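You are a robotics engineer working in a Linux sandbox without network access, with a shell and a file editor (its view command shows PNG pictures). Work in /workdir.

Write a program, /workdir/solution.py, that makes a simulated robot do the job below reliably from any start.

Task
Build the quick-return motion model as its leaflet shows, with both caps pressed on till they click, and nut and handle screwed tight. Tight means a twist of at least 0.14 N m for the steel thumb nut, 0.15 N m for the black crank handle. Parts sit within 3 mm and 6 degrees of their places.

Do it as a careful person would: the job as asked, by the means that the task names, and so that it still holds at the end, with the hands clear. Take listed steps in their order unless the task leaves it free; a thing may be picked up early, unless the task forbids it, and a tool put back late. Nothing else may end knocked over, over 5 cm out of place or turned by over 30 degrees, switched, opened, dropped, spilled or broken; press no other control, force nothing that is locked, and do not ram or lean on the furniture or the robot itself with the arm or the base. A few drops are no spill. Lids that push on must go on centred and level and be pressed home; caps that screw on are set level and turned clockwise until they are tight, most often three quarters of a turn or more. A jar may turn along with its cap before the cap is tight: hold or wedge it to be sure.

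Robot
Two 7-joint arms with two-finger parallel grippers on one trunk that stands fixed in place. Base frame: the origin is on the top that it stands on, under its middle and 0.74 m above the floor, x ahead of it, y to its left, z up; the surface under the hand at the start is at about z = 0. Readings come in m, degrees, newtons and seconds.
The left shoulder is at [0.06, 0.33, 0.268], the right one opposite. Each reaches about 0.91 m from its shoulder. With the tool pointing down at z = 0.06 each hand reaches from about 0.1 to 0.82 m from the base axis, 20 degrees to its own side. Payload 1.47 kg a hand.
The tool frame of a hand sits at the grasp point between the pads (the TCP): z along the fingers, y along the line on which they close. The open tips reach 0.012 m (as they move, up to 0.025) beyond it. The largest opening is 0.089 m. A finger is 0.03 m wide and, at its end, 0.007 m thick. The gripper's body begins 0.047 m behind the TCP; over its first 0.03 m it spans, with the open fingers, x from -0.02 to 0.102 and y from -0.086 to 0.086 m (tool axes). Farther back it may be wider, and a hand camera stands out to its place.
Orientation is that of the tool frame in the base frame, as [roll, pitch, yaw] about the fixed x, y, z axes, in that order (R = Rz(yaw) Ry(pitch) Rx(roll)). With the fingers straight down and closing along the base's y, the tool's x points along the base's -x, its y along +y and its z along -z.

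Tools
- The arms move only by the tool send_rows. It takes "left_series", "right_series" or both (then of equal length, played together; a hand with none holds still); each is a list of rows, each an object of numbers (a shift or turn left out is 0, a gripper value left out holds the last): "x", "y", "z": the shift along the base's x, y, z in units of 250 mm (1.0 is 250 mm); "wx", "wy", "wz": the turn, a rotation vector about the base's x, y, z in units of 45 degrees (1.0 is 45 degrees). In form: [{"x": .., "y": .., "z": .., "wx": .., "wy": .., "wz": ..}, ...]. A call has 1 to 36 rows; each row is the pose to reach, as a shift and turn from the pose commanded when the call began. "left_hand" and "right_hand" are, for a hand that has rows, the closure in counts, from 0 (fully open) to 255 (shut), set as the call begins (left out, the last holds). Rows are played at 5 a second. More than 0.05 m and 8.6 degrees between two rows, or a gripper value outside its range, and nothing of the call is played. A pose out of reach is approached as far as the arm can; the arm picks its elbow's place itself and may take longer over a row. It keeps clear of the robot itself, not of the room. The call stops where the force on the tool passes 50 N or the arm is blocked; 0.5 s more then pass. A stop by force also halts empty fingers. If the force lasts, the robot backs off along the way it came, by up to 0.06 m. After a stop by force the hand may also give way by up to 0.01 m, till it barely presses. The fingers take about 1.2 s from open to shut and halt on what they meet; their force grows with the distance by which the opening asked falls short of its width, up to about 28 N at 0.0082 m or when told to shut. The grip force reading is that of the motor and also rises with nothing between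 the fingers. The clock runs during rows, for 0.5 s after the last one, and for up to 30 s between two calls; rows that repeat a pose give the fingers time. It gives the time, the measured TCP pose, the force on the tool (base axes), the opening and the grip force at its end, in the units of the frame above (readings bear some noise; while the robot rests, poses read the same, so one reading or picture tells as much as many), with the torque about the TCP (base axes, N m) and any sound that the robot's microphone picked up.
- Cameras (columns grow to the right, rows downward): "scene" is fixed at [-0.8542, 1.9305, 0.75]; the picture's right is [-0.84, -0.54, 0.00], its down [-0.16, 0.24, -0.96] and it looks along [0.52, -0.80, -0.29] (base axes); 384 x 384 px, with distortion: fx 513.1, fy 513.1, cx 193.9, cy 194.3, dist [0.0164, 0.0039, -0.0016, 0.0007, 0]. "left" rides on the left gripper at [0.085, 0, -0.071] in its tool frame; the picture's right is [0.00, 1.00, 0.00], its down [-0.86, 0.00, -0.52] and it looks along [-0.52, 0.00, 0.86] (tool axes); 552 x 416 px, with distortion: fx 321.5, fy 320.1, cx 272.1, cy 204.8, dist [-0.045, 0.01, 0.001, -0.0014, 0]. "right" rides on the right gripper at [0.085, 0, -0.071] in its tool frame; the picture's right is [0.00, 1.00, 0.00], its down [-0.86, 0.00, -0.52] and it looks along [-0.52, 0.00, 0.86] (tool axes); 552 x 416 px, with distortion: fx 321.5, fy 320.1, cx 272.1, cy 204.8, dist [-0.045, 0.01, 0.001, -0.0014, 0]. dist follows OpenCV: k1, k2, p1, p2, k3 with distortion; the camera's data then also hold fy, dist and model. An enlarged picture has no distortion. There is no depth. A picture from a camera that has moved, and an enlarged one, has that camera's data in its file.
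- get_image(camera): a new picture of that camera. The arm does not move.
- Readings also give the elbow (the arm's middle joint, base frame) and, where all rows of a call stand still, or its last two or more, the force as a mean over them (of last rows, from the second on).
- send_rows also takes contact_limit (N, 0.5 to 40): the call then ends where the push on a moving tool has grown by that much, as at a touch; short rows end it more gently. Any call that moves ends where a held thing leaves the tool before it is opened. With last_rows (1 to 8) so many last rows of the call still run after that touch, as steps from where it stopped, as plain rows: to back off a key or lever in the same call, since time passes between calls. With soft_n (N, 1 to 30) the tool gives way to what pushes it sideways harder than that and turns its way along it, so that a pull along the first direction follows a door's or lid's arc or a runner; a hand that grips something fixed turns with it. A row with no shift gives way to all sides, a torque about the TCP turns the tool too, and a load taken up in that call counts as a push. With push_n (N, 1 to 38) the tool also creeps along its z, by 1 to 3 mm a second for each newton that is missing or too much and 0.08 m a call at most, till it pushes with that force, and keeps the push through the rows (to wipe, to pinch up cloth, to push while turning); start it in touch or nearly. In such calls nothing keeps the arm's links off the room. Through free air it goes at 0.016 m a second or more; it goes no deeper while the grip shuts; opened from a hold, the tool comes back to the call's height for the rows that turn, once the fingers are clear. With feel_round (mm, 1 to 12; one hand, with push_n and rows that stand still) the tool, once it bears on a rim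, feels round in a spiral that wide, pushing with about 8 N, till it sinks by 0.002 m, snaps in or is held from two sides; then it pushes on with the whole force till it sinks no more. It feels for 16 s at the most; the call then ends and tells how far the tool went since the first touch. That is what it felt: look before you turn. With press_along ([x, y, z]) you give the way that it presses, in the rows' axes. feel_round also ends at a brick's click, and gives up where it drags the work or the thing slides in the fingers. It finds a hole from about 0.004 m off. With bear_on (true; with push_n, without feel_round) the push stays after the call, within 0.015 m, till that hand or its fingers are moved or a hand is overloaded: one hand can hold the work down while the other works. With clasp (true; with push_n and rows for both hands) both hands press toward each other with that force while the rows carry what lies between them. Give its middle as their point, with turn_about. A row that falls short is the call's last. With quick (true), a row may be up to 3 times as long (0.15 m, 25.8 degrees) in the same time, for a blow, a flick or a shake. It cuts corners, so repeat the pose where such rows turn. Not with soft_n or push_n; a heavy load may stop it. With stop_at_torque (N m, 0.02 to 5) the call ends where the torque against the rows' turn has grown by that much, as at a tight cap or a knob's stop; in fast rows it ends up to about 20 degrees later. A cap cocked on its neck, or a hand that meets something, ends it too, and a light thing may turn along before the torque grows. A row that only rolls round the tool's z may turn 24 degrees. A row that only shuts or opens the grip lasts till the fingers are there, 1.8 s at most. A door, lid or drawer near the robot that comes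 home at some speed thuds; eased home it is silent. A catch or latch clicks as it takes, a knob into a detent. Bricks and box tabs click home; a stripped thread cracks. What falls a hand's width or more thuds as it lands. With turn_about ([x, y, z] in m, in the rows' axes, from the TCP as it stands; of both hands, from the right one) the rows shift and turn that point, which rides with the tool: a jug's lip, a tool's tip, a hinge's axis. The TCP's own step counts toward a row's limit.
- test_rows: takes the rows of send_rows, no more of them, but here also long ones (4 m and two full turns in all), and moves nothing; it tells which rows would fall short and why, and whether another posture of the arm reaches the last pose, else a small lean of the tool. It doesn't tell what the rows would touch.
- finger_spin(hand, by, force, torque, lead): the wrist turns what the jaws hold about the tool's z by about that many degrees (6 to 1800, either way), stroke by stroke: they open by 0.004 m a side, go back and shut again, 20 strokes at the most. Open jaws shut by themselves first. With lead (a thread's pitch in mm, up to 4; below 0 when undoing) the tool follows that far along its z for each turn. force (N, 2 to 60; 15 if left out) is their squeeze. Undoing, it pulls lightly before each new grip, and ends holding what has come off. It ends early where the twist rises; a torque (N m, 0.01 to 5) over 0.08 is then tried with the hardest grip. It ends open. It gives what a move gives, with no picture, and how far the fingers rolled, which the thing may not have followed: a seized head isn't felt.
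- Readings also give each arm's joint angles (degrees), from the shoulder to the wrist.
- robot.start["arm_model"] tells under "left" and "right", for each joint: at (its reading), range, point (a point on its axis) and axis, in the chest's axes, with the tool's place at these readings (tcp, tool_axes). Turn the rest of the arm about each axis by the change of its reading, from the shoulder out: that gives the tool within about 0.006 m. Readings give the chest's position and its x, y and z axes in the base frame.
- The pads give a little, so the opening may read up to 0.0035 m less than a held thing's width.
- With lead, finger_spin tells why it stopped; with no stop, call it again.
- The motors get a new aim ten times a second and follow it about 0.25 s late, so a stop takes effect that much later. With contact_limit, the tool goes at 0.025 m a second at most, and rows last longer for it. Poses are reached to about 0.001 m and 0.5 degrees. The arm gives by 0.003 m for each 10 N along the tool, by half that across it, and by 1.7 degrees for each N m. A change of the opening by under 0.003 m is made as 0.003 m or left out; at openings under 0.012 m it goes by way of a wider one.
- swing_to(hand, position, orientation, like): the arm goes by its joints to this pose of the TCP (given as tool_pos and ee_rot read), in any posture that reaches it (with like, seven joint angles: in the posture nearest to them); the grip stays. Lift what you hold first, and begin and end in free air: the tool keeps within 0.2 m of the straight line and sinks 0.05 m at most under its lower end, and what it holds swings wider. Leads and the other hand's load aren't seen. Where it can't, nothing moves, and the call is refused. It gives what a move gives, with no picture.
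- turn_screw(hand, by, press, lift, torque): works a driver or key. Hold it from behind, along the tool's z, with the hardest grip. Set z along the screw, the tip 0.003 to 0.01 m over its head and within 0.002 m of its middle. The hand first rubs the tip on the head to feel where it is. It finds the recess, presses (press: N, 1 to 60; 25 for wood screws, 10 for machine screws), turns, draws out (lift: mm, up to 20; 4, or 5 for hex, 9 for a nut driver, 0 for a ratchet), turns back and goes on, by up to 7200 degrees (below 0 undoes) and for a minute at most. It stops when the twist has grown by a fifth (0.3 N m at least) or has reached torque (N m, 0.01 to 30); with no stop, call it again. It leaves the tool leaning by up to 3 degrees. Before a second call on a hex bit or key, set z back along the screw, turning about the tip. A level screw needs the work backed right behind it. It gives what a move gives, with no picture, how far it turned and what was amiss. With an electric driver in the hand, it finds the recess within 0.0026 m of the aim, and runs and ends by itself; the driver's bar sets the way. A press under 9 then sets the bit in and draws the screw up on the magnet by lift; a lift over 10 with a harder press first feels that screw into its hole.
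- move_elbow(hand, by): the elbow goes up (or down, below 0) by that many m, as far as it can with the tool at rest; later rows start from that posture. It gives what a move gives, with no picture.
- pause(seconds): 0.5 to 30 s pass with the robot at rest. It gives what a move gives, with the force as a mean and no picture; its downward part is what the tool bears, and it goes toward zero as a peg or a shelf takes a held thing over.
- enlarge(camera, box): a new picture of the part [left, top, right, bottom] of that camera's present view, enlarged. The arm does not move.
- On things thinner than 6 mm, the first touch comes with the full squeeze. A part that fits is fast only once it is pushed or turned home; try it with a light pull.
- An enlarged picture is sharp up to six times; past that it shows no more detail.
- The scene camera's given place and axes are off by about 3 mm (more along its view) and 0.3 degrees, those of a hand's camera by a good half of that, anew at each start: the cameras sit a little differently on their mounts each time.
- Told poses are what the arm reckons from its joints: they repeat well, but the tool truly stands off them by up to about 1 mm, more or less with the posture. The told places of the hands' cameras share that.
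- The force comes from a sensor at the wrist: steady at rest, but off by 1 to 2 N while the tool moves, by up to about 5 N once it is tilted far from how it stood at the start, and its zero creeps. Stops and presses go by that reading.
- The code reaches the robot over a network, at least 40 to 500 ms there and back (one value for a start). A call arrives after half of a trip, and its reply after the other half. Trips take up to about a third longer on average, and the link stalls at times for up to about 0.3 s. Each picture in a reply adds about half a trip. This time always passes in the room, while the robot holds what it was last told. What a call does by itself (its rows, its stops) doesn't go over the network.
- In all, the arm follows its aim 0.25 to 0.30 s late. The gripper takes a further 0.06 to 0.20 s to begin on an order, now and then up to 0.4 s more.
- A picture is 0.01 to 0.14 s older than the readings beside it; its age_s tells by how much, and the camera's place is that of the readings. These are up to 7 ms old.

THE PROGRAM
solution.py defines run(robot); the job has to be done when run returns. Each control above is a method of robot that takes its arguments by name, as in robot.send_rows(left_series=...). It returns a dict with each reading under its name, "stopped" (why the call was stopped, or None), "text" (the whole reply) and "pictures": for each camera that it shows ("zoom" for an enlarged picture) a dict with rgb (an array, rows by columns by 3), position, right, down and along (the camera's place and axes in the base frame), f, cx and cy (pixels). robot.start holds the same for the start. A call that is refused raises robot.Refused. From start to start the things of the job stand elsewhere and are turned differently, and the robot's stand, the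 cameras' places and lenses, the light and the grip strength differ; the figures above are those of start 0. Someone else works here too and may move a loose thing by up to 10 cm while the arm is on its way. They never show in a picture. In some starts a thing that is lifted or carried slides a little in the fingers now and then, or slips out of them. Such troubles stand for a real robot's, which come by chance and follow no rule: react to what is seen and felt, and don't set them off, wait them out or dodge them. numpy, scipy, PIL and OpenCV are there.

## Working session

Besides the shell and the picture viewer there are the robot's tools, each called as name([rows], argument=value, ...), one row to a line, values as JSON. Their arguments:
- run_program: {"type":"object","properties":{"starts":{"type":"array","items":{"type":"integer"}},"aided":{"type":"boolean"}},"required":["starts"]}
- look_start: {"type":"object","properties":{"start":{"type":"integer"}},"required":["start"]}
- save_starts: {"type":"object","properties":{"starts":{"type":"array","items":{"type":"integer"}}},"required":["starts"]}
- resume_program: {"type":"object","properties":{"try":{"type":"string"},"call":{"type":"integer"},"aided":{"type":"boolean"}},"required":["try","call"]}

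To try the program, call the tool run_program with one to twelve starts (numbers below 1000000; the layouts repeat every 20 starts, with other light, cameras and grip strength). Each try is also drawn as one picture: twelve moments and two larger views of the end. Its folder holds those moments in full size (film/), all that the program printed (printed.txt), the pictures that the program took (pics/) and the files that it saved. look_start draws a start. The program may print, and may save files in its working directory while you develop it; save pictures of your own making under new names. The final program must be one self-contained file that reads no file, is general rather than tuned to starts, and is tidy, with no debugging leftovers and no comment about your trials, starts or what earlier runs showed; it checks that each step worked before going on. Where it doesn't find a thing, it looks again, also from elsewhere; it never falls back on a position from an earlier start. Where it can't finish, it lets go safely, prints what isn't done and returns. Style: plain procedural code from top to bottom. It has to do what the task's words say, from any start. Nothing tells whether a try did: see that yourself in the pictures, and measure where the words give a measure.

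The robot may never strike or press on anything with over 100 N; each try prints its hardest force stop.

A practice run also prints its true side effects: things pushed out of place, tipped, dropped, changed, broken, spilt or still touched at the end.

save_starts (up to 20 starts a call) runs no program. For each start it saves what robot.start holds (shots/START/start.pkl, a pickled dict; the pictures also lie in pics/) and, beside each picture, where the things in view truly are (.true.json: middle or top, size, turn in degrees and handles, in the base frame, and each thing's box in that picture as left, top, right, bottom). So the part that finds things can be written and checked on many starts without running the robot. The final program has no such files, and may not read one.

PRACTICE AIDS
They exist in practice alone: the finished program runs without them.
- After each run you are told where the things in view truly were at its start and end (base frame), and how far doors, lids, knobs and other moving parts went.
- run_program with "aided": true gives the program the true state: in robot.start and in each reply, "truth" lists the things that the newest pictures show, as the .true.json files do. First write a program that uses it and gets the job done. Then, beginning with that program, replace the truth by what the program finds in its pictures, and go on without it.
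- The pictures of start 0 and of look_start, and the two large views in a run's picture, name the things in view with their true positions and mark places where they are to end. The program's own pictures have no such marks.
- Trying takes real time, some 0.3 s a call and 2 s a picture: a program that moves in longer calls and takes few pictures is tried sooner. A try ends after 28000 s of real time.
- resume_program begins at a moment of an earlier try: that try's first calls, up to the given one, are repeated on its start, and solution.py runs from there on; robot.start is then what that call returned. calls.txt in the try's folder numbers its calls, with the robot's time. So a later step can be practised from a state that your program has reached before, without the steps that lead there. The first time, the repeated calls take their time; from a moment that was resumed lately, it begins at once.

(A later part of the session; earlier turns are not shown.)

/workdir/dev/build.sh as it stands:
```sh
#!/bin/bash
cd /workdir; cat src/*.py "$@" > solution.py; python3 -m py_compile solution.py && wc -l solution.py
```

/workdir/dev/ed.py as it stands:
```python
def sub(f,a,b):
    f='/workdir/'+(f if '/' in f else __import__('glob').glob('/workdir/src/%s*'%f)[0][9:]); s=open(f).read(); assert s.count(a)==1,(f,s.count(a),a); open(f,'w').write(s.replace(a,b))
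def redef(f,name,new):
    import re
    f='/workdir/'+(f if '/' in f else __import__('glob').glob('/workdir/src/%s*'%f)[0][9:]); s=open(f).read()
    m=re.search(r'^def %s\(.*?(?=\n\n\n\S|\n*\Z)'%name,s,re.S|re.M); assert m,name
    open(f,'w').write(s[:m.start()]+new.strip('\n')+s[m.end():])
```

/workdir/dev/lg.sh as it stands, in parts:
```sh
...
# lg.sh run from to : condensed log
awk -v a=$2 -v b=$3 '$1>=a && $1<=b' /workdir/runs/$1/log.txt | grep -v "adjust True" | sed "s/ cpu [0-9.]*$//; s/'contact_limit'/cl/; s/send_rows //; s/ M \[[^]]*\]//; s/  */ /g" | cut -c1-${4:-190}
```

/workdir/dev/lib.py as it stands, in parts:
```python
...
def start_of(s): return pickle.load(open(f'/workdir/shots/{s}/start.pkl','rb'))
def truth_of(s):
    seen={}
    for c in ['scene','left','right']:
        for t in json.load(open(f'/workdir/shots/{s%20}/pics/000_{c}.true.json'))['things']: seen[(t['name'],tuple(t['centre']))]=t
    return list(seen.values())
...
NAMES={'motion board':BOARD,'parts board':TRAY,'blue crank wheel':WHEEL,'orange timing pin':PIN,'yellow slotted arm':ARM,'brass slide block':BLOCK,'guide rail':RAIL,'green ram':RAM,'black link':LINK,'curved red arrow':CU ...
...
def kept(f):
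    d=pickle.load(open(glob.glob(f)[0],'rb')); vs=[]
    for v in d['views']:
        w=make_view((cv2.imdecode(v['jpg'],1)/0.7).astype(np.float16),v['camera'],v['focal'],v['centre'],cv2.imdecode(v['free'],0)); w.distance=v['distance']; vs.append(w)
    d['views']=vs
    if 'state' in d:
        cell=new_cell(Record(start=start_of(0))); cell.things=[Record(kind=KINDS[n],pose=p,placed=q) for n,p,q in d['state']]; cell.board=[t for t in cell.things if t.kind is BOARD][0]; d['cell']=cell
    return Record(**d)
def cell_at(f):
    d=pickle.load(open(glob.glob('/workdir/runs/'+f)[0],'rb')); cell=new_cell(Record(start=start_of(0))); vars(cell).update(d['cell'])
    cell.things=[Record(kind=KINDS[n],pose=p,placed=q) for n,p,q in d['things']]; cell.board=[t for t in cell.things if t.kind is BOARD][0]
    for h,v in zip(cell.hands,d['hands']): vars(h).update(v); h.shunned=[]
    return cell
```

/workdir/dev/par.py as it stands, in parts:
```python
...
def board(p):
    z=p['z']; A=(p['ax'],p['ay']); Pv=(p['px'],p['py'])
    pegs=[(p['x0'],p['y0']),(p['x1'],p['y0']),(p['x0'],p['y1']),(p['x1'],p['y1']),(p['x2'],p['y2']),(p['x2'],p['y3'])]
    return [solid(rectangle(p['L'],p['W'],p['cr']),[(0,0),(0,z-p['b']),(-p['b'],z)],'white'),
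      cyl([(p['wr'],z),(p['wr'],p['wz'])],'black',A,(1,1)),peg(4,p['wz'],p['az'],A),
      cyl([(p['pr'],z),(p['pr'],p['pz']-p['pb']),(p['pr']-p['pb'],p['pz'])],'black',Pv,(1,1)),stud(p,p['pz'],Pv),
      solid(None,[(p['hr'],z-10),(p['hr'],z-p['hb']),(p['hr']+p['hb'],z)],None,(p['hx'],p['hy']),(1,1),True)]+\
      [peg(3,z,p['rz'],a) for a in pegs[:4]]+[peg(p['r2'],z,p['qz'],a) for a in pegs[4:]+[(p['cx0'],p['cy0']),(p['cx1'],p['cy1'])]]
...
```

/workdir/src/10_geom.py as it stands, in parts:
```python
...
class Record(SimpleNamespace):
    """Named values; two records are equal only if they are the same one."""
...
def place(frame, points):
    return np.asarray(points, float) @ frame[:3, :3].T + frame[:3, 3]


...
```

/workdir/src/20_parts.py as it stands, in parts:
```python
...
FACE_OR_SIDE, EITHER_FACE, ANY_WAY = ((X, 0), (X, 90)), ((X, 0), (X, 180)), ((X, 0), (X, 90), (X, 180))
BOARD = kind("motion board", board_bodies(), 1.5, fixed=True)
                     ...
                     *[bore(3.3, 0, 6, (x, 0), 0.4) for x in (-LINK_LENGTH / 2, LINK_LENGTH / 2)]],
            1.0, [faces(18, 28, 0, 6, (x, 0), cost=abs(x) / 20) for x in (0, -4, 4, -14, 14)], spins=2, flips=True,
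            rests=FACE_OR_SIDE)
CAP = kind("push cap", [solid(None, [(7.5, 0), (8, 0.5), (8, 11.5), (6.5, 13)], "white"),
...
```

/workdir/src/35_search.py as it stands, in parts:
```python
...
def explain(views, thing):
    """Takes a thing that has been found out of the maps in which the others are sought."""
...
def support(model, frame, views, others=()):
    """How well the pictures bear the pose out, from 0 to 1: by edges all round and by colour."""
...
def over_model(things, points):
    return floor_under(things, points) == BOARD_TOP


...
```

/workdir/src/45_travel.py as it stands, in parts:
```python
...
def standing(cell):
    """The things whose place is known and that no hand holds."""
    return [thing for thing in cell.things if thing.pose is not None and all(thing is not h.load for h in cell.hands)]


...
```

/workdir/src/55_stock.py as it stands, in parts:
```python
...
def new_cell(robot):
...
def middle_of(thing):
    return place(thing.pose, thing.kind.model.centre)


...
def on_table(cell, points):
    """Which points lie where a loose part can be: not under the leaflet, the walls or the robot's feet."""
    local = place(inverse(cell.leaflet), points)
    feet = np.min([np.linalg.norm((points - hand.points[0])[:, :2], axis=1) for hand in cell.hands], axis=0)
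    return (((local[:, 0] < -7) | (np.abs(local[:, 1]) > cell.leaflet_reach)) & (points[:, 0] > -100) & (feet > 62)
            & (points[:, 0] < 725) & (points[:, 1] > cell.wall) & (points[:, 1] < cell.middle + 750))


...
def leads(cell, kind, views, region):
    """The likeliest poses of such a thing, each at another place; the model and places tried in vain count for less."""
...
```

```bash
cd /workdir; cat > /tmp/e.py <<'E'
exec(open('/workdir/dev/ed.py').read())
sub('20','''for x in (0, -4, 4, -14, 14)], spins=2, flips=True,
            rests=FACE_OR_SIDE)''','''for x in (0, -4, 4, -14, 14)], spins=2, flips=True)''')
E
python3 /tmp/e.py; grep -n "def kept" -A12 dev/lib.py; grep -n "def cell_at" -A8 dev/lib.py; cat > /tmp/st.py <<'E'
import re,glob,collections
import numpy as np
D=collections.defaultdict(list)
for f in glob.glob('/workdir/runs/03[4-7]_*/log.txt'):
    for l in open(f):
        m=re.search(r'inspect (.*?) (True|False) \[.*?\] s([\d.]+) err \[(.*?)\]',l)
        if m:
            e=np.linalg.norm(np.array(m[4].split(),float)); 
            D[m[1],m[2],'near' if e<4 else 'mid' if e<12 else 'far'].append(float(m[3]))
for k in sorted(D):
    if k[1]=='True' or k[2]!='far': print(k,len(D[k]),np.sort(D[k])[:7])
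E
python3 /tmp/st.py
```

```text
73:def kept(f):
74-    d=pickle.load(open(glob.glob(f)[0],'rb')); vs=[]
75-    for v in d['views']:
76-        w=make_view((cv2.imdecode(v['jpg'],1)/0.7).astype(np.float16),v['camera'],v['focal'],v['centre'],cv2.imdecode(v['free'],0)); w.distance=v['distance']; vs.append(w)
77-    d['views']=vs
78-    if 'state' in d:
79-        cell=new_cell(Record(start=start_of(0))); cell.things=[Record(kind=KINDS[n],pose=p,placed=q) for n,p,q in d['state']]; cell.board=[t for t in cell.things if t.kind is BOARD][0]; d['cell']=cell
80-    return Record(**d)
81-def cell_at(f):
82-    d=pickle.load(open(glob.glob('/workdir/runs/'+f)[0],'rb')); cell=new_cell(Record(start=start_of(0))); vars(cell).update(d['cell'])
83-    cell.things=[Record(kind=KINDS[n],pose=p,placed=q) for n,p,q in d['things']]; cell.board=[t for t in cell.things if t.kind is BOARD][0]
84-    for h,v in zip(cell.hands,d['hands']): vars(h).update(v); h.shunned=[]
85-    return cell
81:def cell_at(f):
82-    d=pickle.load(open(glob.glob('/workdir/runs/'+f)[0],'rb')); cell=new_cell(Record(start=start_of(0))); vars(cell).update(d['cell'])
83-    cell.things=[Record(kind=KINDS[n],pose=p,placed=q) for n,p,q in d['things']]; cell.board=[t for t in cell.things if t.kind is BOARD][0]
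84-    for h,v in zip(cell.hands,d['hands']): vars(h).update(v); h.shunned=[]
85-    return cell
('crank handle', 'True', 'near') 20 [0.54 0.54 0.55 0.57 0.57 0.59 0.59]
('crank wheel', 'True', 'near') 22 [0.45 0.47 0.49 0.57 0.57 0.59 0.59]
('curved arrow', 'False', 'mid') 1 [0.06]
('curved arrow', 'True', 'near') 24 [0.53 0.63 0.64 0.65 0.66 0.67 0.68]
('double arrow', 'True', 'near') 26 [0.64 0.64 0.65 0.65 0.66 0.68 0.69]
('guide rail', 'True', 'near') 45 [0.51 0.51 0.51 0.52 0.53 0.54 0.54]
('link', 'True', 'far') 6 [0.33 0.33 0.34 0.34 0.35 0.36]
('link', 'True', 'near') 17 [0.39 0.42 0.48 0.52 0.54 0.54 0.54]
('push cap', 'True', 'near') 37 [0.48 0.53 0.55 0.57 0.59 0.62 0.62]
('ram', 'True', 'near') 21 [0.47 0.56 0.56 0.57 0.59 0.6  0.6 ]
('slide block', 'True', 'near') 26 [0.56 0.57 0.57 0.57 0.58 0.6  0.62]
('slotted arm', 'True', 'near') 20 [0.51 0.54 0.55 0.56 0.57 0.58 0.61]
('thumb nut', 'False', 'mid') 1 [0.19]
('thumb nut', 'False', 'near') 1 [0.17]
('thumb nut', 'True', 'near') 29 [0.36 0.38 0.38 0.5  0.51 0.51 0.54]
('timing pin', 'True', 'near') 20 [0.52 0.62 0.64 0.64 0.66 0.68 0.72]
```

```bash
cd /workdir; cat > dev/sv.py <<'E'
# replay of the survey: which parts are found rightly, wrongly or not at all
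exec(open('/workdir/dev/lib.py').read())
import re
for run in sys.argv[1:]:
    s=int(re.search(r'start(\d+)',run)[1]); d=kept(f'/workdir/runs/{run}/k*survey.pkl'); views=d.views; ref=cell_at(run+'/'+sorted(glob.glob(f'/workdir/runs/{run}/c0*.pkl'))[0].split('/')[-1])
    cell=new_cell(Record(start=start_of(0))); cell.board.pose=ref.board.pose; cell.middle,cell.wall,cell.leaflet,cell.leaflet_reach=ref.middle,ref.wall,ref.leaflet,ref.leaflet_reach
    explain(views,cell.board)
    for t in ref.things:
        if t.kind.fixed and t.kind is not BOARD: cell.things.append(t); explain(views,t)
    def region(points): return (on_table(cell, points) & (points[:, 0] > 120) & (points[:, 0] < 590) & (np.abs(points[:, 1] - cell.middle) < 600) & ~over_model(standing(cell), points))
    tr=truth_of(s); out=[]; t0=time.time()
    def err(kind,T): return min([np.linalg.norm(np.array(t['centre'])*1000-place(T,kind.model.centre)) for t in tr if NAMES.get(t['name']) is kind]+[np.linalg.norm(middle_of(t)-place(T,kind.model.centre)) for t in ref.things if t.kind is kind and t.pose is not None and not any(NAMES.get(x['name']) is kind for x in tr)]+[999])
    for least in (0.45,0.38):
        for kind, parts in itertools.groupby([thing for thing in cell.things if thing.pose is None], lambda thing: thing.kind):
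            for thing, lead in zip(parts, leads(cell, kind, views, region)):
                if min(lead.fit.score, support(kind.model, lead.pose, views).score) > least:
                    thing.pose = lead.pose; explain(views, thing)
                    if err(kind,lead.pose)>10: out.append('WRONG %s %.0f s%.2f'%(kind.name,err(kind,lead.pose),lead.fit.score))
    for t in cell.things:
        if t.pose is None: out.append('open %s %s'%(t.kind.name,['%.2f:%.0f'%(l.fit.score,err(t.kind,l.pose)) for l in leads(cell,t.kind,views,region)[:4]]))
    print(run,'%.0fs'%(time.time()-t0),out,flush=True)
E
cd runs; A=$(ls -d 037_* 035_start4[346]); B=$(ls -d 036_* 035_start4[79] 035_start50); cd ..; (timeout 560 python3 dev/sv.py $A > /tmp/s1 2>&1 &); timeout 560 python3 dev/sv.py $B > /tmp/s2 2>&1; sleep 5; cut -c1-260 /tmp/s1 /tmp/s2
```

```text
035_start43 71s ["open double arrow ['0.31:2', '0.22:20', '0.17:29']", "open thumb nut ['0.21:2', '0.19:757', '0.13:758', '0.13:762']"]
035_start44 78s ["open double arrow ['0.36:3', '0.23:21', '0.17:25', '0.13:23']"]
035_start46 80s ["open crank wheel ['0.28:4', '0.17:15']"]
037_start54 80s ["open thumb nut ['0.22:3', '0.15:669', '0.14:20', '0.12:411']"]
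037_start55 81s ['WRONG push cap 206 s0.55', "open ram ['0.38:1']", "open curved arrow ['0.32:2', '0.19:20', '0.17:11', '0.15:23']"]
037_start56 56s []
037_start57 62s []
035_start47 57s []
035_start49 78s []
035_start50 86s ["open guide rail ['0.29:6', '0.23:24', '0.18:229', '0.17:198']"]
036_start42 44s ["open push cap ['0.35:1', '0.12:120']"]
036_start48 59s ["open push cap ['0.27:2']"]
036_start51 71s []
036_start52 88s ["open guide rail ['0.35:1', '0.28:12', '0.25:29', '0.19:431']", "open link ['0.32:1', '0.17:110', '0.13:511', '0.13:461']"]
```

```bash
cd /workdir; for s in 55 56 57 58 59; do echo == $s; grep -v "inspect link False" runs/037_start$s/log.txt | awk '/STEP/{step=$0; shown=0} /False|FAILED|SLIP|SHOVE|HAND_OVER|FIND_BOARD|put_down|leant|left the tool|Traceback|Error|blocked|plan None|END|REFUSED|out of reach/{ if(!shown){print step; shown=1}; print }' | sed "s/ cpu [0-9.]*$//; s/  */ /g" | cut -c1-150 | head -16; done; sed -n '/STEP guide rail 1/,/STEP ram/p' runs/037_start54/log.txt | cut -c1-170
```

```text
== 55
 88 134 STEP crank wheel 0
 107 171 . swing_to {'hand': 'right'} | stopped (right hand): the held thing left the tool {} at [312.8 141.2 146. ] F [1.4, -0.7, -0.1] M [0.04, 0.12
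 108 173 CLEAR_AFTER_SLIP None
 256 416 STEP guide rail 0
 275 448 REFUSED swing_to it found no way there; nothing moved
 276 450 REFUSED swing_to it found no way there; nothing moved
 296 475 STEP guide rail 1
 316 510 REFUSED swing_to it found no way there; nothing moved
 317 513 REFUSED swing_to it found no way there; nothing moved
 364 583 STEP link 0
 368 588 plan None
 376 613 SHOVE True
 397 642 plan None
 406 670 SHOVE True
 597 912 LOCATE False
 597 912 FAILED link
== 56
 326 429 STEP link 0
 401 517 plan None
 401 517 SHOVE False
 401 517 FAILED link
 403 524 END real 787 cpu 149 rss 463
== 57

 242 258 LOCATE False
 242 258 STEP crank wheel 0
 248 265 REFUSED swing_to it found no way there; nothing moved
 249 269 REFUSED swing_to it found no way there; nothing moved
 274 307 STEP timing pin 0
 297 366 put_down True [ 457. -182.5 54.4] lean 65
 404 526 STEP guide rail 0
 422 551 REFUSED swing_to it found no way there; nothing moved
 423 553 REFUSED swing_to it found no way there; nothing moved
 513 665 STEP link 0
 679 817 LOCATE False
 679 817 FAILED link
 681 825 END real 1078 cpu 229 rss 545
== 58
 151 161 STEP crank wheel 0
 169 196 . swing_to {'hand': 'right'} | stopped (right hand): the held thing left the tool {} at [256.3 163.4 125.9] F [1.1, -0.9, 0.8] M [0.1, 0.07, 
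 170 198 CLEAR_AFTER_SLIP None
 183 211 REFUSED swing_to it found no way there; nothing moved
 184 215 REFUSED swing_to it found no way there; nothing moved
 423 556 STEP link 0
 583 712 LOCATE False
 583 712 FAILED link
 585 719 END real 973 cpu 205 rss 482
== 59
 145 162 STEP crank wheel 0
 151 168 REFUSED swing_to it found no way there; nothing moved
 152 172 REFUSED swing_to it found no way there; nothing moved
 330 412 STEP guide rail 1
 348 436 REFUSED swing_to it found no way there; nothing moved
 349 437 REFUSED swing_to it found no way there; nothing moved
 453 576 STEP push cap 0
 453 576 REFUSED swing_to it found no way there; nothing moved
 454 578 REFUSED swing_to it found no way there; nothing moved
 454 578 TRAVEL FAILED left [399.5 450.4 389.5] -> [255.5 175.1 127.3] lean 21 yaw -3
 544 724 STEP crank handle 0
 550 731 grip False w 88.8/25.8
 554 735 inspect crank handle False [436. 250.3 19. ] s0.01 err [67. 59.3 -0. ] tilt 0/0
 577 768 . swing_to {'hand': 'right'} | stopped (right hand): the held thing left the tool {'heard': 'thud'} at [387.6 57.3 135.5] F [4.8, -3.4, -0.2]
 578 770 CLEAR_AFTER_SLIP None
 679 1152 STEP curved arrow 0
 244  324 STEP guide rail 1
 250  332  inspect guide rail True [ 174.7 -295.6    5.4] s0.59 err [ 0.7  0.4 -0.6] tilt 90/90 cpu 2.7
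 250  332  plan None cpu 2.3
 250  332  plan right cost 1.70 open +11 pitch 90 lean 0 yaw 95 at [48.  -3.5  7. ] cpu 0.3
 250  332    REFUSED swing_to it found no way there; nothing moved
 250  332    REFUSED swing_to it found no way there; nothing moved
 251  338    REFUSED swing_to it found no way there; nothing moved
 255  346   adjust True res [0.12, -0.09, 0.05] 0.19
 257  350   advance left -0.1 F [ 0.  -0.3  0. ] off [0.44, 0.13]
 258  351  grip True w 14.1/14.0
 261  356   load e0.68 d [-0.18, -0.02, -0.64] [-0.   0.5 -0. ] err [ 0.2 -0.   0.1] tilt 90/90 cpu 0.2
 261  356    REFUSED swing_to it found no way there; nothing moved
 263  361  plan left cost 2.29 open +18 pitch 0 lean 0 yaw 160 at [-36.   0.  -4.] cpu 17.7
 268  385   adjust True res [0.69, 0.15, 0.1] 0.10
 270  390   advance left 0.1 F [0.  0.3 0.7] off [0.61, -0.04]
 271  391  grip True w 12.0/12.0
 278  402   load e0.71 d [0.09, -0.04, 0.32] [-0.1  0.1 -0. ] err [-0.2  0.3 -0. ] tilt 0/180 cpu 0.2
 278  402  HAND_OVER True
 281  412   advance left 0.1 F [-0.1  0.4  0.4] off [0.05, 0.02]
 285  417  put_down True [399.6 247.2  90.7] lean 5
 291  421  inspect guide rail True [429.4 239.6  14.7] s0.57 err [-0.6 -0.4 -0.3] tilt 0/180 cpu 2.9
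 291  421  plan left cost 1.14 open +18 pitch 0 lean 0 yaw -14 at [0.  0.  2.5] cpu 0.2
 296  428   adjust True res [0.18, -0.18, 0.31] 0.20
 298  433   advance left 0.3 F [0.1 0.7 0.8] off [0.28, 0.11]
 299  434  grip True w 12.0/12.0
 303  438   load e0.71 d [-0.16, -0.01, -0.02] [-0.   0.1 -0. ] err [-0.3 -0.1 -0.1] tilt 0/180 cpu 0.3
 310  448   seat True board e0.60 d[-0.9  0.1 -0.3] cpu 0.1
 313  449   load e0.65 d [0.02, 0.01, -0.05] [ 0.  0. -0.] err [ 0.3 -0.7 -0.5] tilt 0/180 cpu 0.3
 314  450   adjust True res [-0.51, -0.81, -0.54] 0.09
 315  455    . send_rows {'contact_limit': 5} | row 19 (left hand): TOUCH {} at [ 275.2 -143.5   43.7] F [-0.3, 0.0, 1.2] M [0.0, -0.1, 0.0] w 12.0 rot [-179.9, 0.0, -0.1
 315  455   advance left 2.1 F [-0.3  0.   1.2] off [0.19, -0.41]
 315  455   slide_on True short 0 height 0.1 goal z 43.6 err [-0.4  0.9 -0.5] tilt 0/180
 324  464   true_pose e0.55 d [ 0.1 -0.4  0. ] [-0.2 -0.1 -0.2] err [-0.3  0.6 -0.5] tilt 0/180 arm [0]
 324  464  seated True e0.43 d [ 0.1 -0.4  0. ] truth vs seat err [-0.4  0.9 -0.5] tilt 0/180
 324  464 STEP ram 0
```

```bash
cd /workdir; dev/build.sh dev/t_log.py; python3 -c "import ast;ast.parse(open('solution.py').read())"
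```

```text
2621 solution.py
```

run_program(starts=[75,76,77,78,60,61], aided=true)

```text
start 75: the program ran to its end; ended at 1360 s after 589 calls; force stops 0; side effects: none; picture: runs/038_start75/film.png
truly, at the start (base frame, m): motion board middle [0.279, -0.1, 0.028], turned -90.0 degrees; blue crank wheel middle [0.247, 0.252, 0.027], turned 112.0 degrees; orange timing pin middle [0.489, 0.318, 0.026], turned -77.0 degrees; yellow slotted arm middle [0.4, 0.393, 0.02], turned -3.0 degrees; brass slide block middle [0.461, 0.248, 0.013], turned -139.0 degrees; guide rail middle [0.239, -0.396, 0.015], turned 79.0 degrees; guide rail middle [0.396, -0.364, 0.015], turned 4.0 degrees; green ram middle [0.342, -0.36, 0.03], turned 82.0 degrees; black link middle [0.265, -0.486, 0.021], turned 1.0 degrees; curved red arrow middle [0.355, -0.544, 0.012], turned -160.0 degrees; double red arrow middle [0.477, -0.437, 0.014], turned 62.0 degrees; white push cap middle [0.459, 0.173, 0.015], turned -93.0 degrees; steel thumb nut middle [0.337, 0.274, 0.015], turned -15.0 degrees; black crank handle middle [0.405, 0.176, 0.019], turned 168.0 degrees; motion model leaflet middle [0.626, -0.09, 0.133], turned -90.0 degrees; parts board middle [0.349, -0.407, 0.009], turned -89.0 degrees
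truly, at the end (base frame, m): motion board middle [0.278, -0.1, 0.028], turned -90.0 degrees; blue crank wheel middle [0.311, -0.07, 0.038], turned -91.0 degrees; orange timing pin middle [0.278, -0.07, 0.026], turned -146.0 degrees; yellow slotted arm middle [0.333, -0.07, 0.048], turned -78.0 degrees; brass slide block middle [0.333, -0.071, 0.042], turned -167.0 degrees; guide rail middle [0.242, -0.164, 0.023], turned 90.0 degrees; guide rail middle [0.242, -0.204, 0.023], turned 90.0 degrees; green ram middle [0.282, -0.185, 0.038], turned 90.0 degrees; black link middle [0.318, -0.177, 0.048], turned 11.0 degrees; curved red arrow middle [0.254, -0.067, 0.022], turned -91.0 degrees; double red arrow middle [0.242, -0.236, 0.022], turned 90.0 degrees; white push cap middle [0.282, -0.185, 0.058], turned -139.0 degrees; white push cap middle [0.355, -0.17, 0.058], turned -163.0 degrees; steel thumb nut middle [0.311, 0.03, 0.051], turned 130.0 degrees; black crank handle middle [0.333, -0.071, 0.058], turned 126.0 degrees; parts board middle [0.349, 0.273, 0.014], turned -93.0 degrees
The model is built: both caps clicked, and the nut and the handle are tight.

start 76: the program ran to its end; ended at 1045 s after 618 calls; force stops 0; side effects: none; picture: runs/038_start76/film.png
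truly, at the start (base frame, m): motion board middle [0.285, -0.088, 0.028], turned -85.0 degrees; blue crank wheel middle [0.264, 0.163, 0.027], turned -90.0 degrees; orange timing pin middle [0.189, 0.112, 0.018], turned 175.0 degrees; yellow slotted arm middle [0.434, 0.255, 0.02], turned 27.0 degrees; brass slide block middle [0.499, 0.165, 0.013], turned -62.0 degrees; guide rail middle [0.284, -0.305, 0.015], turned -90.0 degrees; guide rail middle [0.504, -0.461, 0.015], turned -51.0 degrees; green ram middle [0.368, -0.422, 0.03], turned 141.0 degrees; black link middle [0.271, -0.483, 0.021], turned 0.0 degrees; curved red arrow middle [0.507, -0.366, 0.014], turned 29.0 degrees; double red arrow middle [0.355, -0.541, 0.013], turned 177.0 degrees; white push cap middle [0.479, 0.112, 0.015], turned -47.0 degrees; white push cap middle [0.404, 0.197, 0.015], turned 94.0 degrees; steel thumb nut middle [0.245, 0.259, 0.015], turned 36.0 degrees; black crank handle middle [0.441, 0.366, 0.015], turned 137.0 degrees; motion model leaflet middle [0.626, -0.09, 0.133], turned -90.0 degrees
truly, at the end (base frame, m): motion board middle [0.285, -0.088, 0.028], turned -85.0 degrees; blue crank wheel middle [0.314, -0.056, 0.038], turned -86.0 degrees; orange timing pin middle [0.282, -0.059, 0.026], turned 129.0 degrees; yellow slotted arm middle [0.336, -0.054, 0.049], turned -73.0 degrees; brass slide block middle [0.337, -0.054, 0.042], turned -71.0 degrees; guide rail middle [0.258, -0.195, 0.023], turned -85.0 degrees; guide rail middle [0.255, -0.156, 0.023], turned -85.0 degrees; green ram middle [0.296, -0.173, 0.038], turned 95.0 degrees; black link middle [0.331, -0.162, 0.048], turned -164.0 degrees; curved red arrow middle [0.258, -0.058, 0.022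], turned -85.0 degrees; double red arrow middle [0.261, -0.227, 0.022], turned -85.0 degrees; white push cap middle [0.296, -0.173, 0.058], turned -73.0 degrees; white push cap middle [0.367, -0.152, 0.058], turned 67.0 degrees; steel thumb nut middle [0.305, 0.044, 0.051], turned -1.0 degrees; black crank handle middle [0.336, -0.054, 0.058], turned -21.0 degrees; parts board middle [0.356, -0.405, 0.009], turned -90.0 degrees
The model is built: both caps clicked, and the nut and the handle are tight.

start 77: the program ran to its end; ended at 1503 s after 886 calls; force stops 0; side effects: none; picture: runs/038_start77/film.png
truly, at the start (base frame, m): motion board middle [0.293, -0.136, 0.028], turned -91.0 degrees; blue crank wheel middle [0.188, 0.158, 0.027], turned -98.0 degrees; orange timing pin middle [0.378, 0.043, 0.018], turned -12.0 degrees; yellow slotted arm middle [0.307, 0.348, 0.02], turned -14.0 degrees; brass slide block middle [0.247, 0.262, 0.013], turned 48.0 degrees; guide rail middle [0.213, -0.402, 0.015], turned -61.0 degrees; guide rail middle [0.331, -0.474, 0.015], turned 126.0 degrees; green ram middle [0.377, -0.372, 0.03], turned 139.0 degrees; black link middle [0.229, -0.549, 0.021], turned -8.0 degrees; curved red arrow middle [0.462, -0.444, 0.014], turned -4.0 degrees; double red arrow middle [0.411, -0.589, 0.014], turned -6.0 degrees; white push cap middle [0.284, 0.097, 0.015], turned 119.0 degrees; white push cap middle [0.479, 0.275, 0.015], turned 19.0 degrees; steel thumb nut middle [0.428, 0.075, 0.015], turned 4.0 degrees; black crank handle middle [0.277, 0.138, 0.019], turned -170.0 degrees; parts board middle [0.315, 0.218, 0.014], turned -97.0 degrees
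truly, at the end (base frame, m): motion board middle [0.292, -0.136, 0.028], turned -91.0 degrees; blue crank wheel middle [0.325, -0.107, 0.038], turned -92.0 degrees; orange timing pin middle [0.292, -0.106, 0.026], turned -105.0 degrees; yellow slotted arm middle [0.347, -0.107, 0.049], turned -78.0 degrees; brass slide block middle [0.347, -0.107, 0.042], turned 102.0 degrees; guide rail middle [0.255, -0.2, 0.023], turned -91.0 degrees; guide rail middle [0.255, -0.239, 0.023], turned 89.0 degrees; green ram middle [0.295, -0.221, 0.038], turned 89.0 degrees; black link middle [0.331, -0.214, 0.048], turned 10.0 degrees; curved red arrow middle [0.461, -0.137, 0.006], turned -28.0 degrees; double red arrow middle [0.254, -0.271, 0.022], turned 89.0 degrees; white push cap middle [0.367, -0.207, 0.058], turned 73.0 degrees; white push cap middle [0.295, -0.221, 0.058], turned -41.0 degrees; steel thumb nut middle [0.326, -0.007, 0.051], turned -19.0 degrees; black crank handle middle [0.347, -0.108, 0.058], turned 164.0 degrees; parts board middle [0.315, 0.218, 0.014], turned -97.0 degrees
Not fitted: curved arrow

start 78: the program ran to its end; ended at 924 s after 572 calls; force stops 0; side effects: none; picture: runs/038_start78/film.png
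truly, at the start (base frame, m): motion board middle [0.325, -0.067, 0.028], turned 3.0 degrees; blue crank wheel middle [0.187, 0.235, 0.027], turned -95.0 degrees; orange timing pin middle [0.29, 0.148, 0.026], turned 163.0 degrees; yellow slotted arm middle [0.252, 0.342, 0.025], turned 174.0 degrees; brass slide block middle [0.363, 0.22, 0.013], turned 31.0 degrees; guide rail middle [0.239, -0.281, 0.015], turned -80.0 degrees; guide rail middle [0.525, -0.405, 0.007], turned -2.0 degrees; green ram middle [0.435, -0.441, 0.03], turned 6.0 degrees; black link middle [0.259, -0.459, 0.021], turned 10.0 degrees; curved red arrow middle [0.369, -0.245, 0.014], turned 144.0 degrees; double red arrow middle [0.356, -0.412, 0.014], turned -172.0 degrees; white push cap middle [0.256, 0.114, 0.007], turned 19.0 degrees; white push cap middle [0.289, 0.227, 0.015], turned 36.0 degrees; steel thumb nut middle [0.513, 0.241, 0.007], turned -113.0 degrees; black crank handle middle [0.432, 0.353, 0.019], turned 81.0 degrees; motion model leaflet middle [0.626, -0.032, 0.133], turned -90.0 degrees
truly, at the end (base frame, m): motion board middle [0.325, -0.067, 0.028], turned 3.0 degrees; blue crank wheel middle [0.293, -0.037, 0.038], turned 4.0 degrees; orange timing pin middle [0.295, -0.07, 0.026], turned 152.0 degrees; yellow slotted arm middle [0.292, -0.015, 0.049], turned 15.0 degrees; brass slide block middle [0.291, -0.015, 0.042], turned 16.0 degrees; guide rail middle [0.391, -0.099, 0.023], turned -177.0 degrees; guide rail middle [0.43, -0.097, 0.023], turned -177.0 degrees; green ram middle [0.409, -0.061, 0.038], turned 3.0 degrees; black link middle [0.4, -0.024, 0.048], turned 104.0 degrees; curved red arrow middle [0.369, -0.245, 0.014], turned 144.0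 degrees; double red arrow middle [0.356, -0.412, 0.014], turned -172.0 degrees; white push cap middle [0.433, -0.194, 0.008], turned 128.0 degrees; white push cap middle [0.391, 0.012, 0.056], turned 24.0 degrees; steel thumb nut middle [0.513, 0.241, 0.007], turned -113.0 degrees; black crank handle middle [0.432, 0.353, 0.019], turned 81.0 degrees; parts board middle [0.328, -0.367, 0.009], turned -80.0 degrees
Not fitted: push cap, crank handle, thumb nut, double arrow, curved arrow

start 60: the program ran to its end; ended at 1327 s after 611 calls; force stops 0; side effects: none; picture: runs/038_start60/film.png
truly, at the start (base frame, m): motion board middle [0.297, 0.051, 0.028], turned -91.0 degrees; blue crank wheel middle [0.306, 0.329, 0.027], turned -13.0 degrees; orange timing pin middle [0.239, 0.41, 0.026], turned 116.0 degrees; yellow slotted arm middle [0.41, 0.437, 0.025], turned 11.0 degrees; brass slide block middle [0.298, 0.51, 0.01], turned 171.0 degrees; guide rail middle [0.331, -0.186, 0.015], turned -112.0 degrees; guide rail middle [0.459, -0.255, 0.015], turned 125.0 degrees; green ram middle [0.216, -0.174, 0.03], turned -95.0 degrees; black link middle [0.227, -0.348, 0.021], turned -7.0 degrees; curved red arrow middle [0.428, -0.394, 0.014], turned 91.0 degrees; double red arrow middle [0.334, -0.339, 0.014], turned -43.0 degrees; white push cap middle [0.422, 0.231, 0.008], turned -5.0 degrees; white push cap middle [0.319, 0.57, 0.007], turned -173.0 degrees; steel thumb nut middle [0.454, 0.275, 0.015], turned 52.0 degrees; black crank handle middle [0.434, 0.33, 0.019], turned -109.0 degrees; parts board middle [0.34, 0.373, 0.014], turned -91.0 degrees
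truly, at the end (base frame, m): motion board middle [0.296, 0.052, 0.028], turned -90.0 degrees; blue crank wheel middle [0.329, 0.081, 0.038], turned -91.0 degrees; orange timing pin middle [0.296, 0.082, 0.026], turned 12.0 degrees; yellow slotted arm middle [0.351, 0.081, 0.048], turned -78.0 degrees; guide rail middle [0.26, -0.013, 0.023], turned -90.0 degrees; guide rail middle [0.26, -0.052, 0.023], turned 90.0 degrees; green ram middle [0.3, -0.033, 0.038], turned -90.0 degrees; black link middle [0.336, -0.026, 0.048], turned 11.0 degrees; curved red arrow middle [0.272, 0.085, 0.022], turned -90.0 degrees; double red arrow middle [0.26, -0.084, 0.022], turned -90.0 degrees; white push cap middle [0.373, -0.019, 0.058], turned 169.0 degrees; white push cap middle [0.3, -0.033, 0.058], turned 94.0 degrees; steel thumb nut middle [0.329, 0.181, 0.051], turned 27.0 degrees; black crank handle middle [0.351, 0.081, 0.058], turned -164.0 degrees; parts board middle [0.34, 0.373, 0.014], turned -91.0 degrees; parts board middle [0.322, -0.281, 0.009], turned -97.0 degrees
The model is built: both caps clicked, and the nut and the handle are tight.

start 61: the program ran to its end; ended at 1326 s after 714 calls; force stops 0; side effects: none; picture: runs/038_start61/film.png
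truly, at the start (base frame, m): motion board middle [0.281, 0.054, 0.028], turned -87.0 degrees; blue crank wheel middle [0.206, 0.369, 0.027], turned -8.0 degrees; orange timing pin middle [0.359, 0.287, 0.026], turned -138.0 degrees; yellow slotted arm middle [0.457, 0.437, 0.02], turned -28.0 degrees; brass slide block middle [0.29, 0.29, 0.013], turned -7.0 degrees; guide rail middle [0.343, -0.209, 0.015], turned 11.0 degrees; guide rail middle [0.487, -0.375, 0.006], turned -93.0 degrees; green ram middle [0.474, -0.255, 0.03], turned -89.0 degrees; black link middle [0.225, -0.346, 0.021], turned -4.0 degrees; curved red arrow middle [0.257, -0.189, 0.014], turned -135.0 degrees; double red arrow middle [0.345, -0.363, 0.014], turned -173.0 degrees; white push cap middle [0.478, 0.393, 0.015], turned 177.0 degrees; steel thumb nut middle [0.428, 0.36, 0.015], turned 112.0 degrees; black crank handle middle [0.333, 0.384, 0.019], turned 106.0 degrees; parts board middle [0.323, 0.41, 0.014], turned -81.0 degrees; motion model leaflet middle [0.624, 0.04, 0.133], turned -90.0 degrees
truly, at the end (base frame, m): motion board middle [0.281, 0.054, 0.028], turned -87.0 degrees; blue crank wheel middle [0.312, 0.085, 0.038], turned -88.0 degrees; orange timing pin middle [0.279, 0.084, 0.026], turned -149.0 degrees; yellow slotted arm middle [0.334, 0.087, 0.049], turned -74.0 degrees; brass slide block middle [0.334, 0.086, 0.042], turned -73.0 degrees; guide rail middle [0.249, -0.012, 0.023], turned -87.0 degrees; guide rail middle [0.251, -0.052, 0.023], turned 93.0 degrees; green ram middle [0.29, -0.031, 0.038], turned -87.0 degrees; black link middle [0.326, -0.022, 0.048], turned 15.0 degrees; curved red arrow middle [0.255, 0.085, 0.022], turned -87.0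 degrees; double red arrow middle [0.253, -0.084, 0.022], turned -87.0 degrees; white push cap middle [0.362, -0.012, 0.058], turned 84.0 degrees; white push cap middle [0.29, -0.031, 0.058], turned 106.0 degrees; steel thumb nut middle [0.306, 0.185, 0.051], turned 80.0 degrees; black crank handle middle [0.334, 0.086, 0.058], turned 37.0 degrees; parts board middle [0.323, 0.41, 0.014], turned -81.0 degrees
The model is built: both caps clicked, and the nut and the handle are tight.
```

```bash
cd /workdir; awk '/STEP curved/{p=1} p' runs/038_start77/log.txt | sed "s/ cpu [0-9.]*$//; s/  */ /g" | grep -v "adjust\|REFUSED" | cut -c1-170 | head -70
```

```text
 600 1073 STEP curved arrow 0
 606 1079 inspect curved arrow True [ 461.2 -443.9 12.9] s0.70 err [-0.8 0.1 -1.1] tilt 0/0
 606 1079 plan right cost 2.18 open +18 pitch 0 lean 0 yaw -25 at [-21.6 -59.4 4.5]
 612 1090 advance left -0.0 F [-0.8 -0.6 -0.7] off [-0.13, 0.39]
 613 1091 grip True w 14.9/14.6
 616 1095 load e0.73 d [-0.87, 0.02, 0.74] [ 0.1 -0.1 -0.5] err [-1. 0.1 -1.4] tilt 0/0
 621 1109 advance left 0.5 F [-0.4 -0.4 -0.7] off [-0.26, 0.1]
 625 1114 put_down True [379. 174.2 91.7] lean 0
 630 1120 inspect curved arrow True [380.7 193. 14.4] s0.64 err [0.7 0. 0.4] tilt 0/0
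 630 1120 plan left cost 1.67 open +18 pitch 0 lean 0 yaw 58 at [-21.6 -59.4 1.5]
 636 1133 advance left -0.1 F [ 0.9 0.7 -1.3] off [-0.01, -0.06]
 637 1134 grip True w 14.9/14.6
 640 1138 load e0.73 d [-0.74, 0.05, 1.67] [ 0.1 -0.2 -0.3] err [-0.2 -0.4 -1.3] tilt 0/0
 643 1146 advance left -0.7 F [ 0.8 0.5 -1. ] off [0.24, -0.32]
 647 1152 put_down True [361.3 191.3 89.2] lean 0
 653 1156 inspect curved arrow True [380.6 192.4 13.2] s0.69 err [-0.4 0.4 -0.8] tilt 0/0
 653 1156 plan left cost 1.34 open +18 pitch 0 lean 0 yaw -23 at [-21.6 -59.4 2.5]
 659 1167 advance left 0.7 F [ 0.7 0.5 -1.1] off [0.37, -0.27]
 660 1168 grip True w 14.9/14.6
 663 1172 load e0.69 d [-0.23, 0.08, 0.2] [ 0.1 0.1 -0. ] err [-1.2 0.2 -1.1] tilt 0/0
 666 1181 advance left 0.3 F [ 1.3 0.7 -1. ] off [0.09, -0.37]
 670 1187 put_down True [ 442.7 -130.1 81.7] lean 0
 675 1193 inspect curved arrow True [ 460. -138. 5.3] s0.66 err [-0. -0. -0.7] tilt 0/0
 675 1193 plan left cost 1.73 open +18 pitch 0 lean 0 yaw -50 at [-21.6 -59.4 2.5]
 682 1210 advance left -0.6 F [ 0.8 0.6 -1.1] off [-0.57, 0.6]
 683 1212 grip True w 14.9/14.6
 686 1216 load e0.70 d [-1.38, -0.01, 0.79] [ 0.1 -0.2 -0.6] err [-1.4 0.6 -1.3] tilt 0/0
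 689 1222 advance left -0.3 F [ 1. 0.3 -1.2] off [0.43, -0.01]
 693 1228 put_down True [ 442.4 -130.1 81.3] lean 0
 698 1235 inspect curved arrow True [ 460.3 -138. 5. ] s0.70 err [-0.7 -0. -1. ] tilt 0/0
 698 1235 plan left cost 1.73 open +18 pitch 0 lean 0 yaw -50 at [-21.6 -59.4 2.5]
 705 1249 advance left -0.6 F [ 0.8 0.4 -1.1] off [0.05, 0.47]
 706 1250 grip True w 14.9/14.6
 709 1254 load e0.71 d [-0.7, -0.03, 0.6] [ 0. -0.3 -0.7] err [-0.9 0.9 -1.2] tilt 0/0
 712 1262 advance left -0.7 F [ 0.8 0.7 -1.2] off [0.25, -0.81]
 716 1269 put_down True [440.8 16.6 80.8] lean 0
 722 1272 inspect curved arrow True [460.7 11.2 5.4] s0.67 err [-0.3 -0.8 -0.6] tilt 0/0
 722 1272 plan left cost 1.39 open +18 pitch 0 lean 0 yaw -38 at [-21.6 -59.4 2.5]
 728 1283 advance left -0.3 F [ 1. 0.5 -1. ] off [-0.35, -0.28]
 729 1284 grip True w 14.9/14.6
 732 1288 load e0.71 d [-0.55, 0.01, 1.91] [ 0.1 -0.6 -0.7] err [-0.9 0.8 -1.3] tilt 1/0
 735 1295 advance left -0.3 F [ 0.9 0.4 -1. ] off [0.16, -0.29]
 739 1300 put_down True [441.2 16.8 82.5] lean 0
 745 1304 inspect curved arrow True [460.9 12.1 5.8] s0.66 err [-0.1 0.1 -0.2] tilt 0/0
 745 1304 plan left cost 1.39 open +18 pitch 0 lean 0 yaw -38 at [-21.6 -59.4 1.5]
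 751 1315 advance left 0.4 F [ 1.4 0.6 -0.9] off [0.04, -0.09]
 752 1316 grip True w 14.9/14.6
 755 1320 load e0.70 d [-0.52, -0.02, 0.97] [ 0.1 -0. -0.6] err [-1.2 0.7 -1.4] tilt 0/0
 758 1326 advance left -0.1 F [ 1.2 0.5 -1.3] off [0.05, 0.23]
 762 1332 put_down True [441.3 16.7 81.3] lean 0
 768 1336 inspect curved arrow True [460.1 12.4 5.6] s0.68 err [ 0.1 -0.6 -0.4] tilt 0/0
 768 1336 plan left cost 1.38 open +18 pitch 0 lean 0 yaw -39 at [-21.6 -59.4 2.5]
 774 1347 advance left -0.7 F [ 1.3 0.6 -1. ] off [-0.2, 0.22]
 775 1348 grip True w 14.9/14.6
 778 1353 load e0.70 d [-0.83, -0.03, 1.07] [ 0. -0.1 -0.6] err [-0.7 -0.1 -1. ] tilt 0/0
 781 1361 advance left 0.1 F [ 0.7 0.4 -1.5] off [-0.09, 0.2]
 785 1366 put_down True [360.8 191.6 89.1] lean 0
 791 1370 inspect curved arrow True [380.3 192.9 14.4] s0.62 err [ 0.3 -0.1 0.4] tilt 0/0
 791 1370 plan left cost 1.33 open +18 pitch 0 lean 0 yaw -25 at [-21.6 -59.4 1.5]
 797 1381 advance left -0.1 F [ 1.4 0.4 -1.3] off [-0.4, 0.3]
 798 1383 grip True w 14.9/14.6
 801 1387 load e0.71 d [-0.88, 0.03, 2.09] [ 0.1 -0.2 -0.7] err [-0.6 0.2 -1.3] tilt 0/0
 804 1394 advance left -0.2 F [ 1.2 0.4 -1.5] off [-0.29, 0.08]
 808 1399 put_down True [361. 191.5 90.2] lean 0
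 814 1403 inspect curved arrow True [380.3 192.5 12.8] s0.70 err [-0.7 -0.5 -1.2] tilt 0/0
 814 1403 plan left cost 1.34 open +18 pitch 0 lean 0 yaw -23 at [-21.6 -59.4 2.5]
 820 1414 advance left -0.3 F [ 1.1 0.4 -1.4] off [-0.26, 0.24]
 821 1416 grip True w 14.9/14.6
 824 1420 load e0.71 d [-0.74, 0.02, 0.18] [ 0.1 0.1 -0.7] err [-0.9 0.3 -1.9] tilt 0/0
 827 1427 advance left 0.3 F [ 1.3 0.9 -1.5] off [0.4, -0.12]
```

```bash
cd /workdir; awk '/STEP push cap 0/{p=1} p' runs/038_start78/log.txt | sed "s/ cpu [0-9.]*$//; s/  */ /g" | grep -v "adjust\|REFUSED" | cut -c1-190 | head -90
```

```text
 412 629 STEP push cap 0
 416 635 inspect push cap True [289. 226.4 14. ] s0.72 err [ 0. -0.6 -1. ] tilt 0/0
 416 635 plan left cost 0.83 open +18 pitch 0 lean 0 yaw -30 at [0. 0. 2.5]
 422 646 advance left 0.5 F [-0.2 0.1 -0.3] off [0.23, 0.1]
 423 647 grip True w 16.1/16.0
 426 652 load e0.59 d [0.23, 0.02, -0.29] [-0. 0.4 -0. ] err [-0.7 -0. -0.9] tilt 0/0
 428 654 seat True board e0.55 d[-1. -0.8 0.3]
 432 663 advance left 2.3 F [-1.3 -2.2 5.7] off [0.51, 0.69]
 433 665 . send_rows {'push_n': 8} | {} at [215.9 -36.8 69.3] F [-1.5, -1.6, 7.9] M [0.03, 0.05, 0.03] w 0.0 rot [-179.9, -0.1, 60.6] 
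 434 668 . send_rows {'push_n': 15} | {} at [215.8 -36.7 69.3] F [-1.0, -2.7, 15.8] M [0.04, 0.01, 0.03] w 0.0 rot [179.9, 0.0, 60.6] 
 435 670 . send_rows {'push_n': 22} | {} at [215.9 -36.8 69.3] F [0.9, -0.1, 19.8] M [0.0, 0.01, 0.06] w 0.0 rot [-179.8, -0.1, 60.6] 
 436 672 . send_rows {'push_n': 27} | {} at [215.9 -36.7 69.2] F [-0.7, -1.6, 26.1] M [0.06, -0.01, 0.04] w 0.0 rot [-179.9, 0.1, 60.6] 
 437 674 . send_rows {'push_n': 31} | {} at [215.9 -36.7 69.2] F [-2.0, -2.8, 33.1] M [0.0, 0.04, 0.02] w 0.0 rot [-179.9, 0.0, 60.6] 
 438 676 . send_rows {'push_n': 34} | {} at [216. -36.7 69.2] F [0.2, -2.7, 34.1] M [0.07, -0.02, 0.06] w 0.0 rot [-179.9, 0.1, 60.6] 
 438 676 steady True right height 0.2 [ 0.2 -2.7 34.1]
 442 680 seat True board e0.72 d[-0. 0.3 0.5] d arm e0.71 d[0.7 0.9 0.7] link e0.68 d[ 0.4 0.2 -0.7]
 444 682 load e0.61 d [-0.05, 0.02, 0.02] [ 0. -0. 0.] err [-0.7 -0.8 -0.5] tilt 0/0
 446 687 advance left 1.8 F [-1. 0.8 3.6] off [0.34, 0.08]
 446 687 slide_on True short 0 height -0.2 goal z 80.3 err [-0.6 -0.2 -0.5] tilt 0/0
 451 697 . send_rows {'contact_limit': 4} | row 13 (left hand): TOUCH {} at [390. 11.8 89.6] F [-0.5, 0.3, 0.3] M [-0.01, -0.07, -0.01] w 0.0 rot [-179.9, 0.1, -41.8] 
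 451 697 advance left 1.8 F [-0.5 0.3 0.3] off [-0.4, 0.0]
 452 699 . send_rows {'push_n': 8} | {} at [390. 11.7 89.2] F [-0.9, 1.0, 7.8] M [0.01, -0.05, 0.0] w 0.0 rot [-179.9, -0.3, -41.7] 
 453 701 . send_rows {'push_n': 12} | {} at [389.9 12.1 89. ] F [-1.3, 0.8, 12.8] M [0.05, -0.01, 0.0] w 0.0 rot [-179.9, -0.5, -41.8] 
 454 703 . send_rows {'push_n': 16} | {'heard': 'snap'} at [389.5 12.5 87.5] F [-1.1, 1.2, 16.3] M [0.09, -0.05, 0.0] w 0.0 rot [-179.8, -0.7, -41.7] 
 454 703 press_on True height -2.3
 460 712 STEP push cap 1
 466 720 inspect push cap True [255.9 113.3 6.7] s0.65 err [-0.1 -0.7 -0.3] tilt 180/180
 466 720 plan left cost 5.24 open +18 pitch 180 lean 0 yaw -60 at [ 4.5 7.8 10.5]
 472 751 advance left 0.5 F [-0.6 -0.4 -0.2] off [-0.18, 0.19]
 473 753 grip True w 15.7/16.0
 476 757 load e0.67 d [0.22, 0.02, 0.17] [ 0. -0.3 -0. ] err [ 0.3 -0.1 0.4] tilt 180/180
 479 767 advance left 0.9 F [ 1.3 0.3 -0.1] off [-0.24, 0.48]
 483 773 put_down True [391.3 257.2 62.3] lean 65
 487 778 inspect push cap True [371.2 209.8 15.2] s0.66 err [ 0.2 -0.2 -0.8] tilt 90/86
 487 778 plan left cost 4.18 open +18 pitch 90 lean 0 yaw -109 at [-0. -4.5 15. ]
 493 792 advance left 0.2 F [-0.4 -0.1 0.3] off [0.27, 0.43]
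 494 794 grip True w 16.1/16.0
 497 798 load e0.68 d [0.41, 0.05, -0.41] [-0. 3.6 -0.8] err [-0.2 0.1 -0.8] tilt 86/86
 498 802 . swing_to {'hand': 'left'} | stopped (left hand): the held thing left the tool {} at [367.3 206.7 96.3] F [-0.4, -0.1, 0.0] M [0.02, -0.07, -0.01] w 0.0 rot [179.9, -0.1, 32.8] 
 500 806 CLEAR_AFTER_SLIP None
 504 812 inspect push cap False [361. 202.5 16.2] s0.00 err [ 24. -43.5 0.2] tilt 86/86
 515 825 inspect push cap True [336.7 245.1 15.1] s0.67 err [-0.3 -0.9 -0.9] tilt 85/86
 515 825 plan right cost 5.37 open +18 pitch 90 lean 5 yaw -82 at [-0. -3.5 15. ]
 522 842 advance left 0.9 F [-0.5 -0.6 0.8] off [-0.04, 0.03]
 523 844 grip True w 16.1/16.0
 526 848 load e0.71 d [0.26, 0.0, -0.01] [ 0. -0.4 -0.1] err [ 0.3 0.6 -0.8] tilt 86/86
 531 865 advance left 0.5 F [1.2 2. 1.7] off [0.04, 0.64]
 535 871 put_down True [ 364.7 -342.7 61.1] lean 65
 539 877 inspect push cap True [ 332.3 -297.8 13.9] s0.70 err [ 0.3 0.2 -1.1] tilt 0/0
 539 877 plan right cost 0.85 open +18 pitch 0 lean 0 yaw 14 at [0. 0. 2.5]
 545 888 advance left -0.3 F [-0.9 -0.1 0.8] off [0.1, 0.29]
 546 890 grip True w 16.1/16.0
 549 894 load e0.72 d [0.17, -0.0, -0.16] [-0. 0.1 -0. ] err [-0.4 -0.3 -0.1] tilt 0/0
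 550 896 . swing_to {'hand': 'right'} | stopped (right hand): the held thing left the tool {} at [ 406.6 -110.9 116.3] F [-0.5, -0.1, 1.0] M [0.04, -0.06, 0.04] w 0.0 rot [179.5, 0.6, 30.1] 
 551 899 CLEAR_AFTER_SLIP None
 555 902 inspect push cap False [ 406.5 -111.2 22.6] s0.03 err [-26.5 82.8 14.6] tilt 1/90
 566 916 inspect push cap True [ 433.4 -194.4 7.8] s0.66 err [ 0.4 -0.4 -0.2] tilt 90/90
 566 916 plan None
 566 916 SHOVE False
 566 916 FAILED push cap
 568 924 END real 1406 cpu 186 rss 490
```

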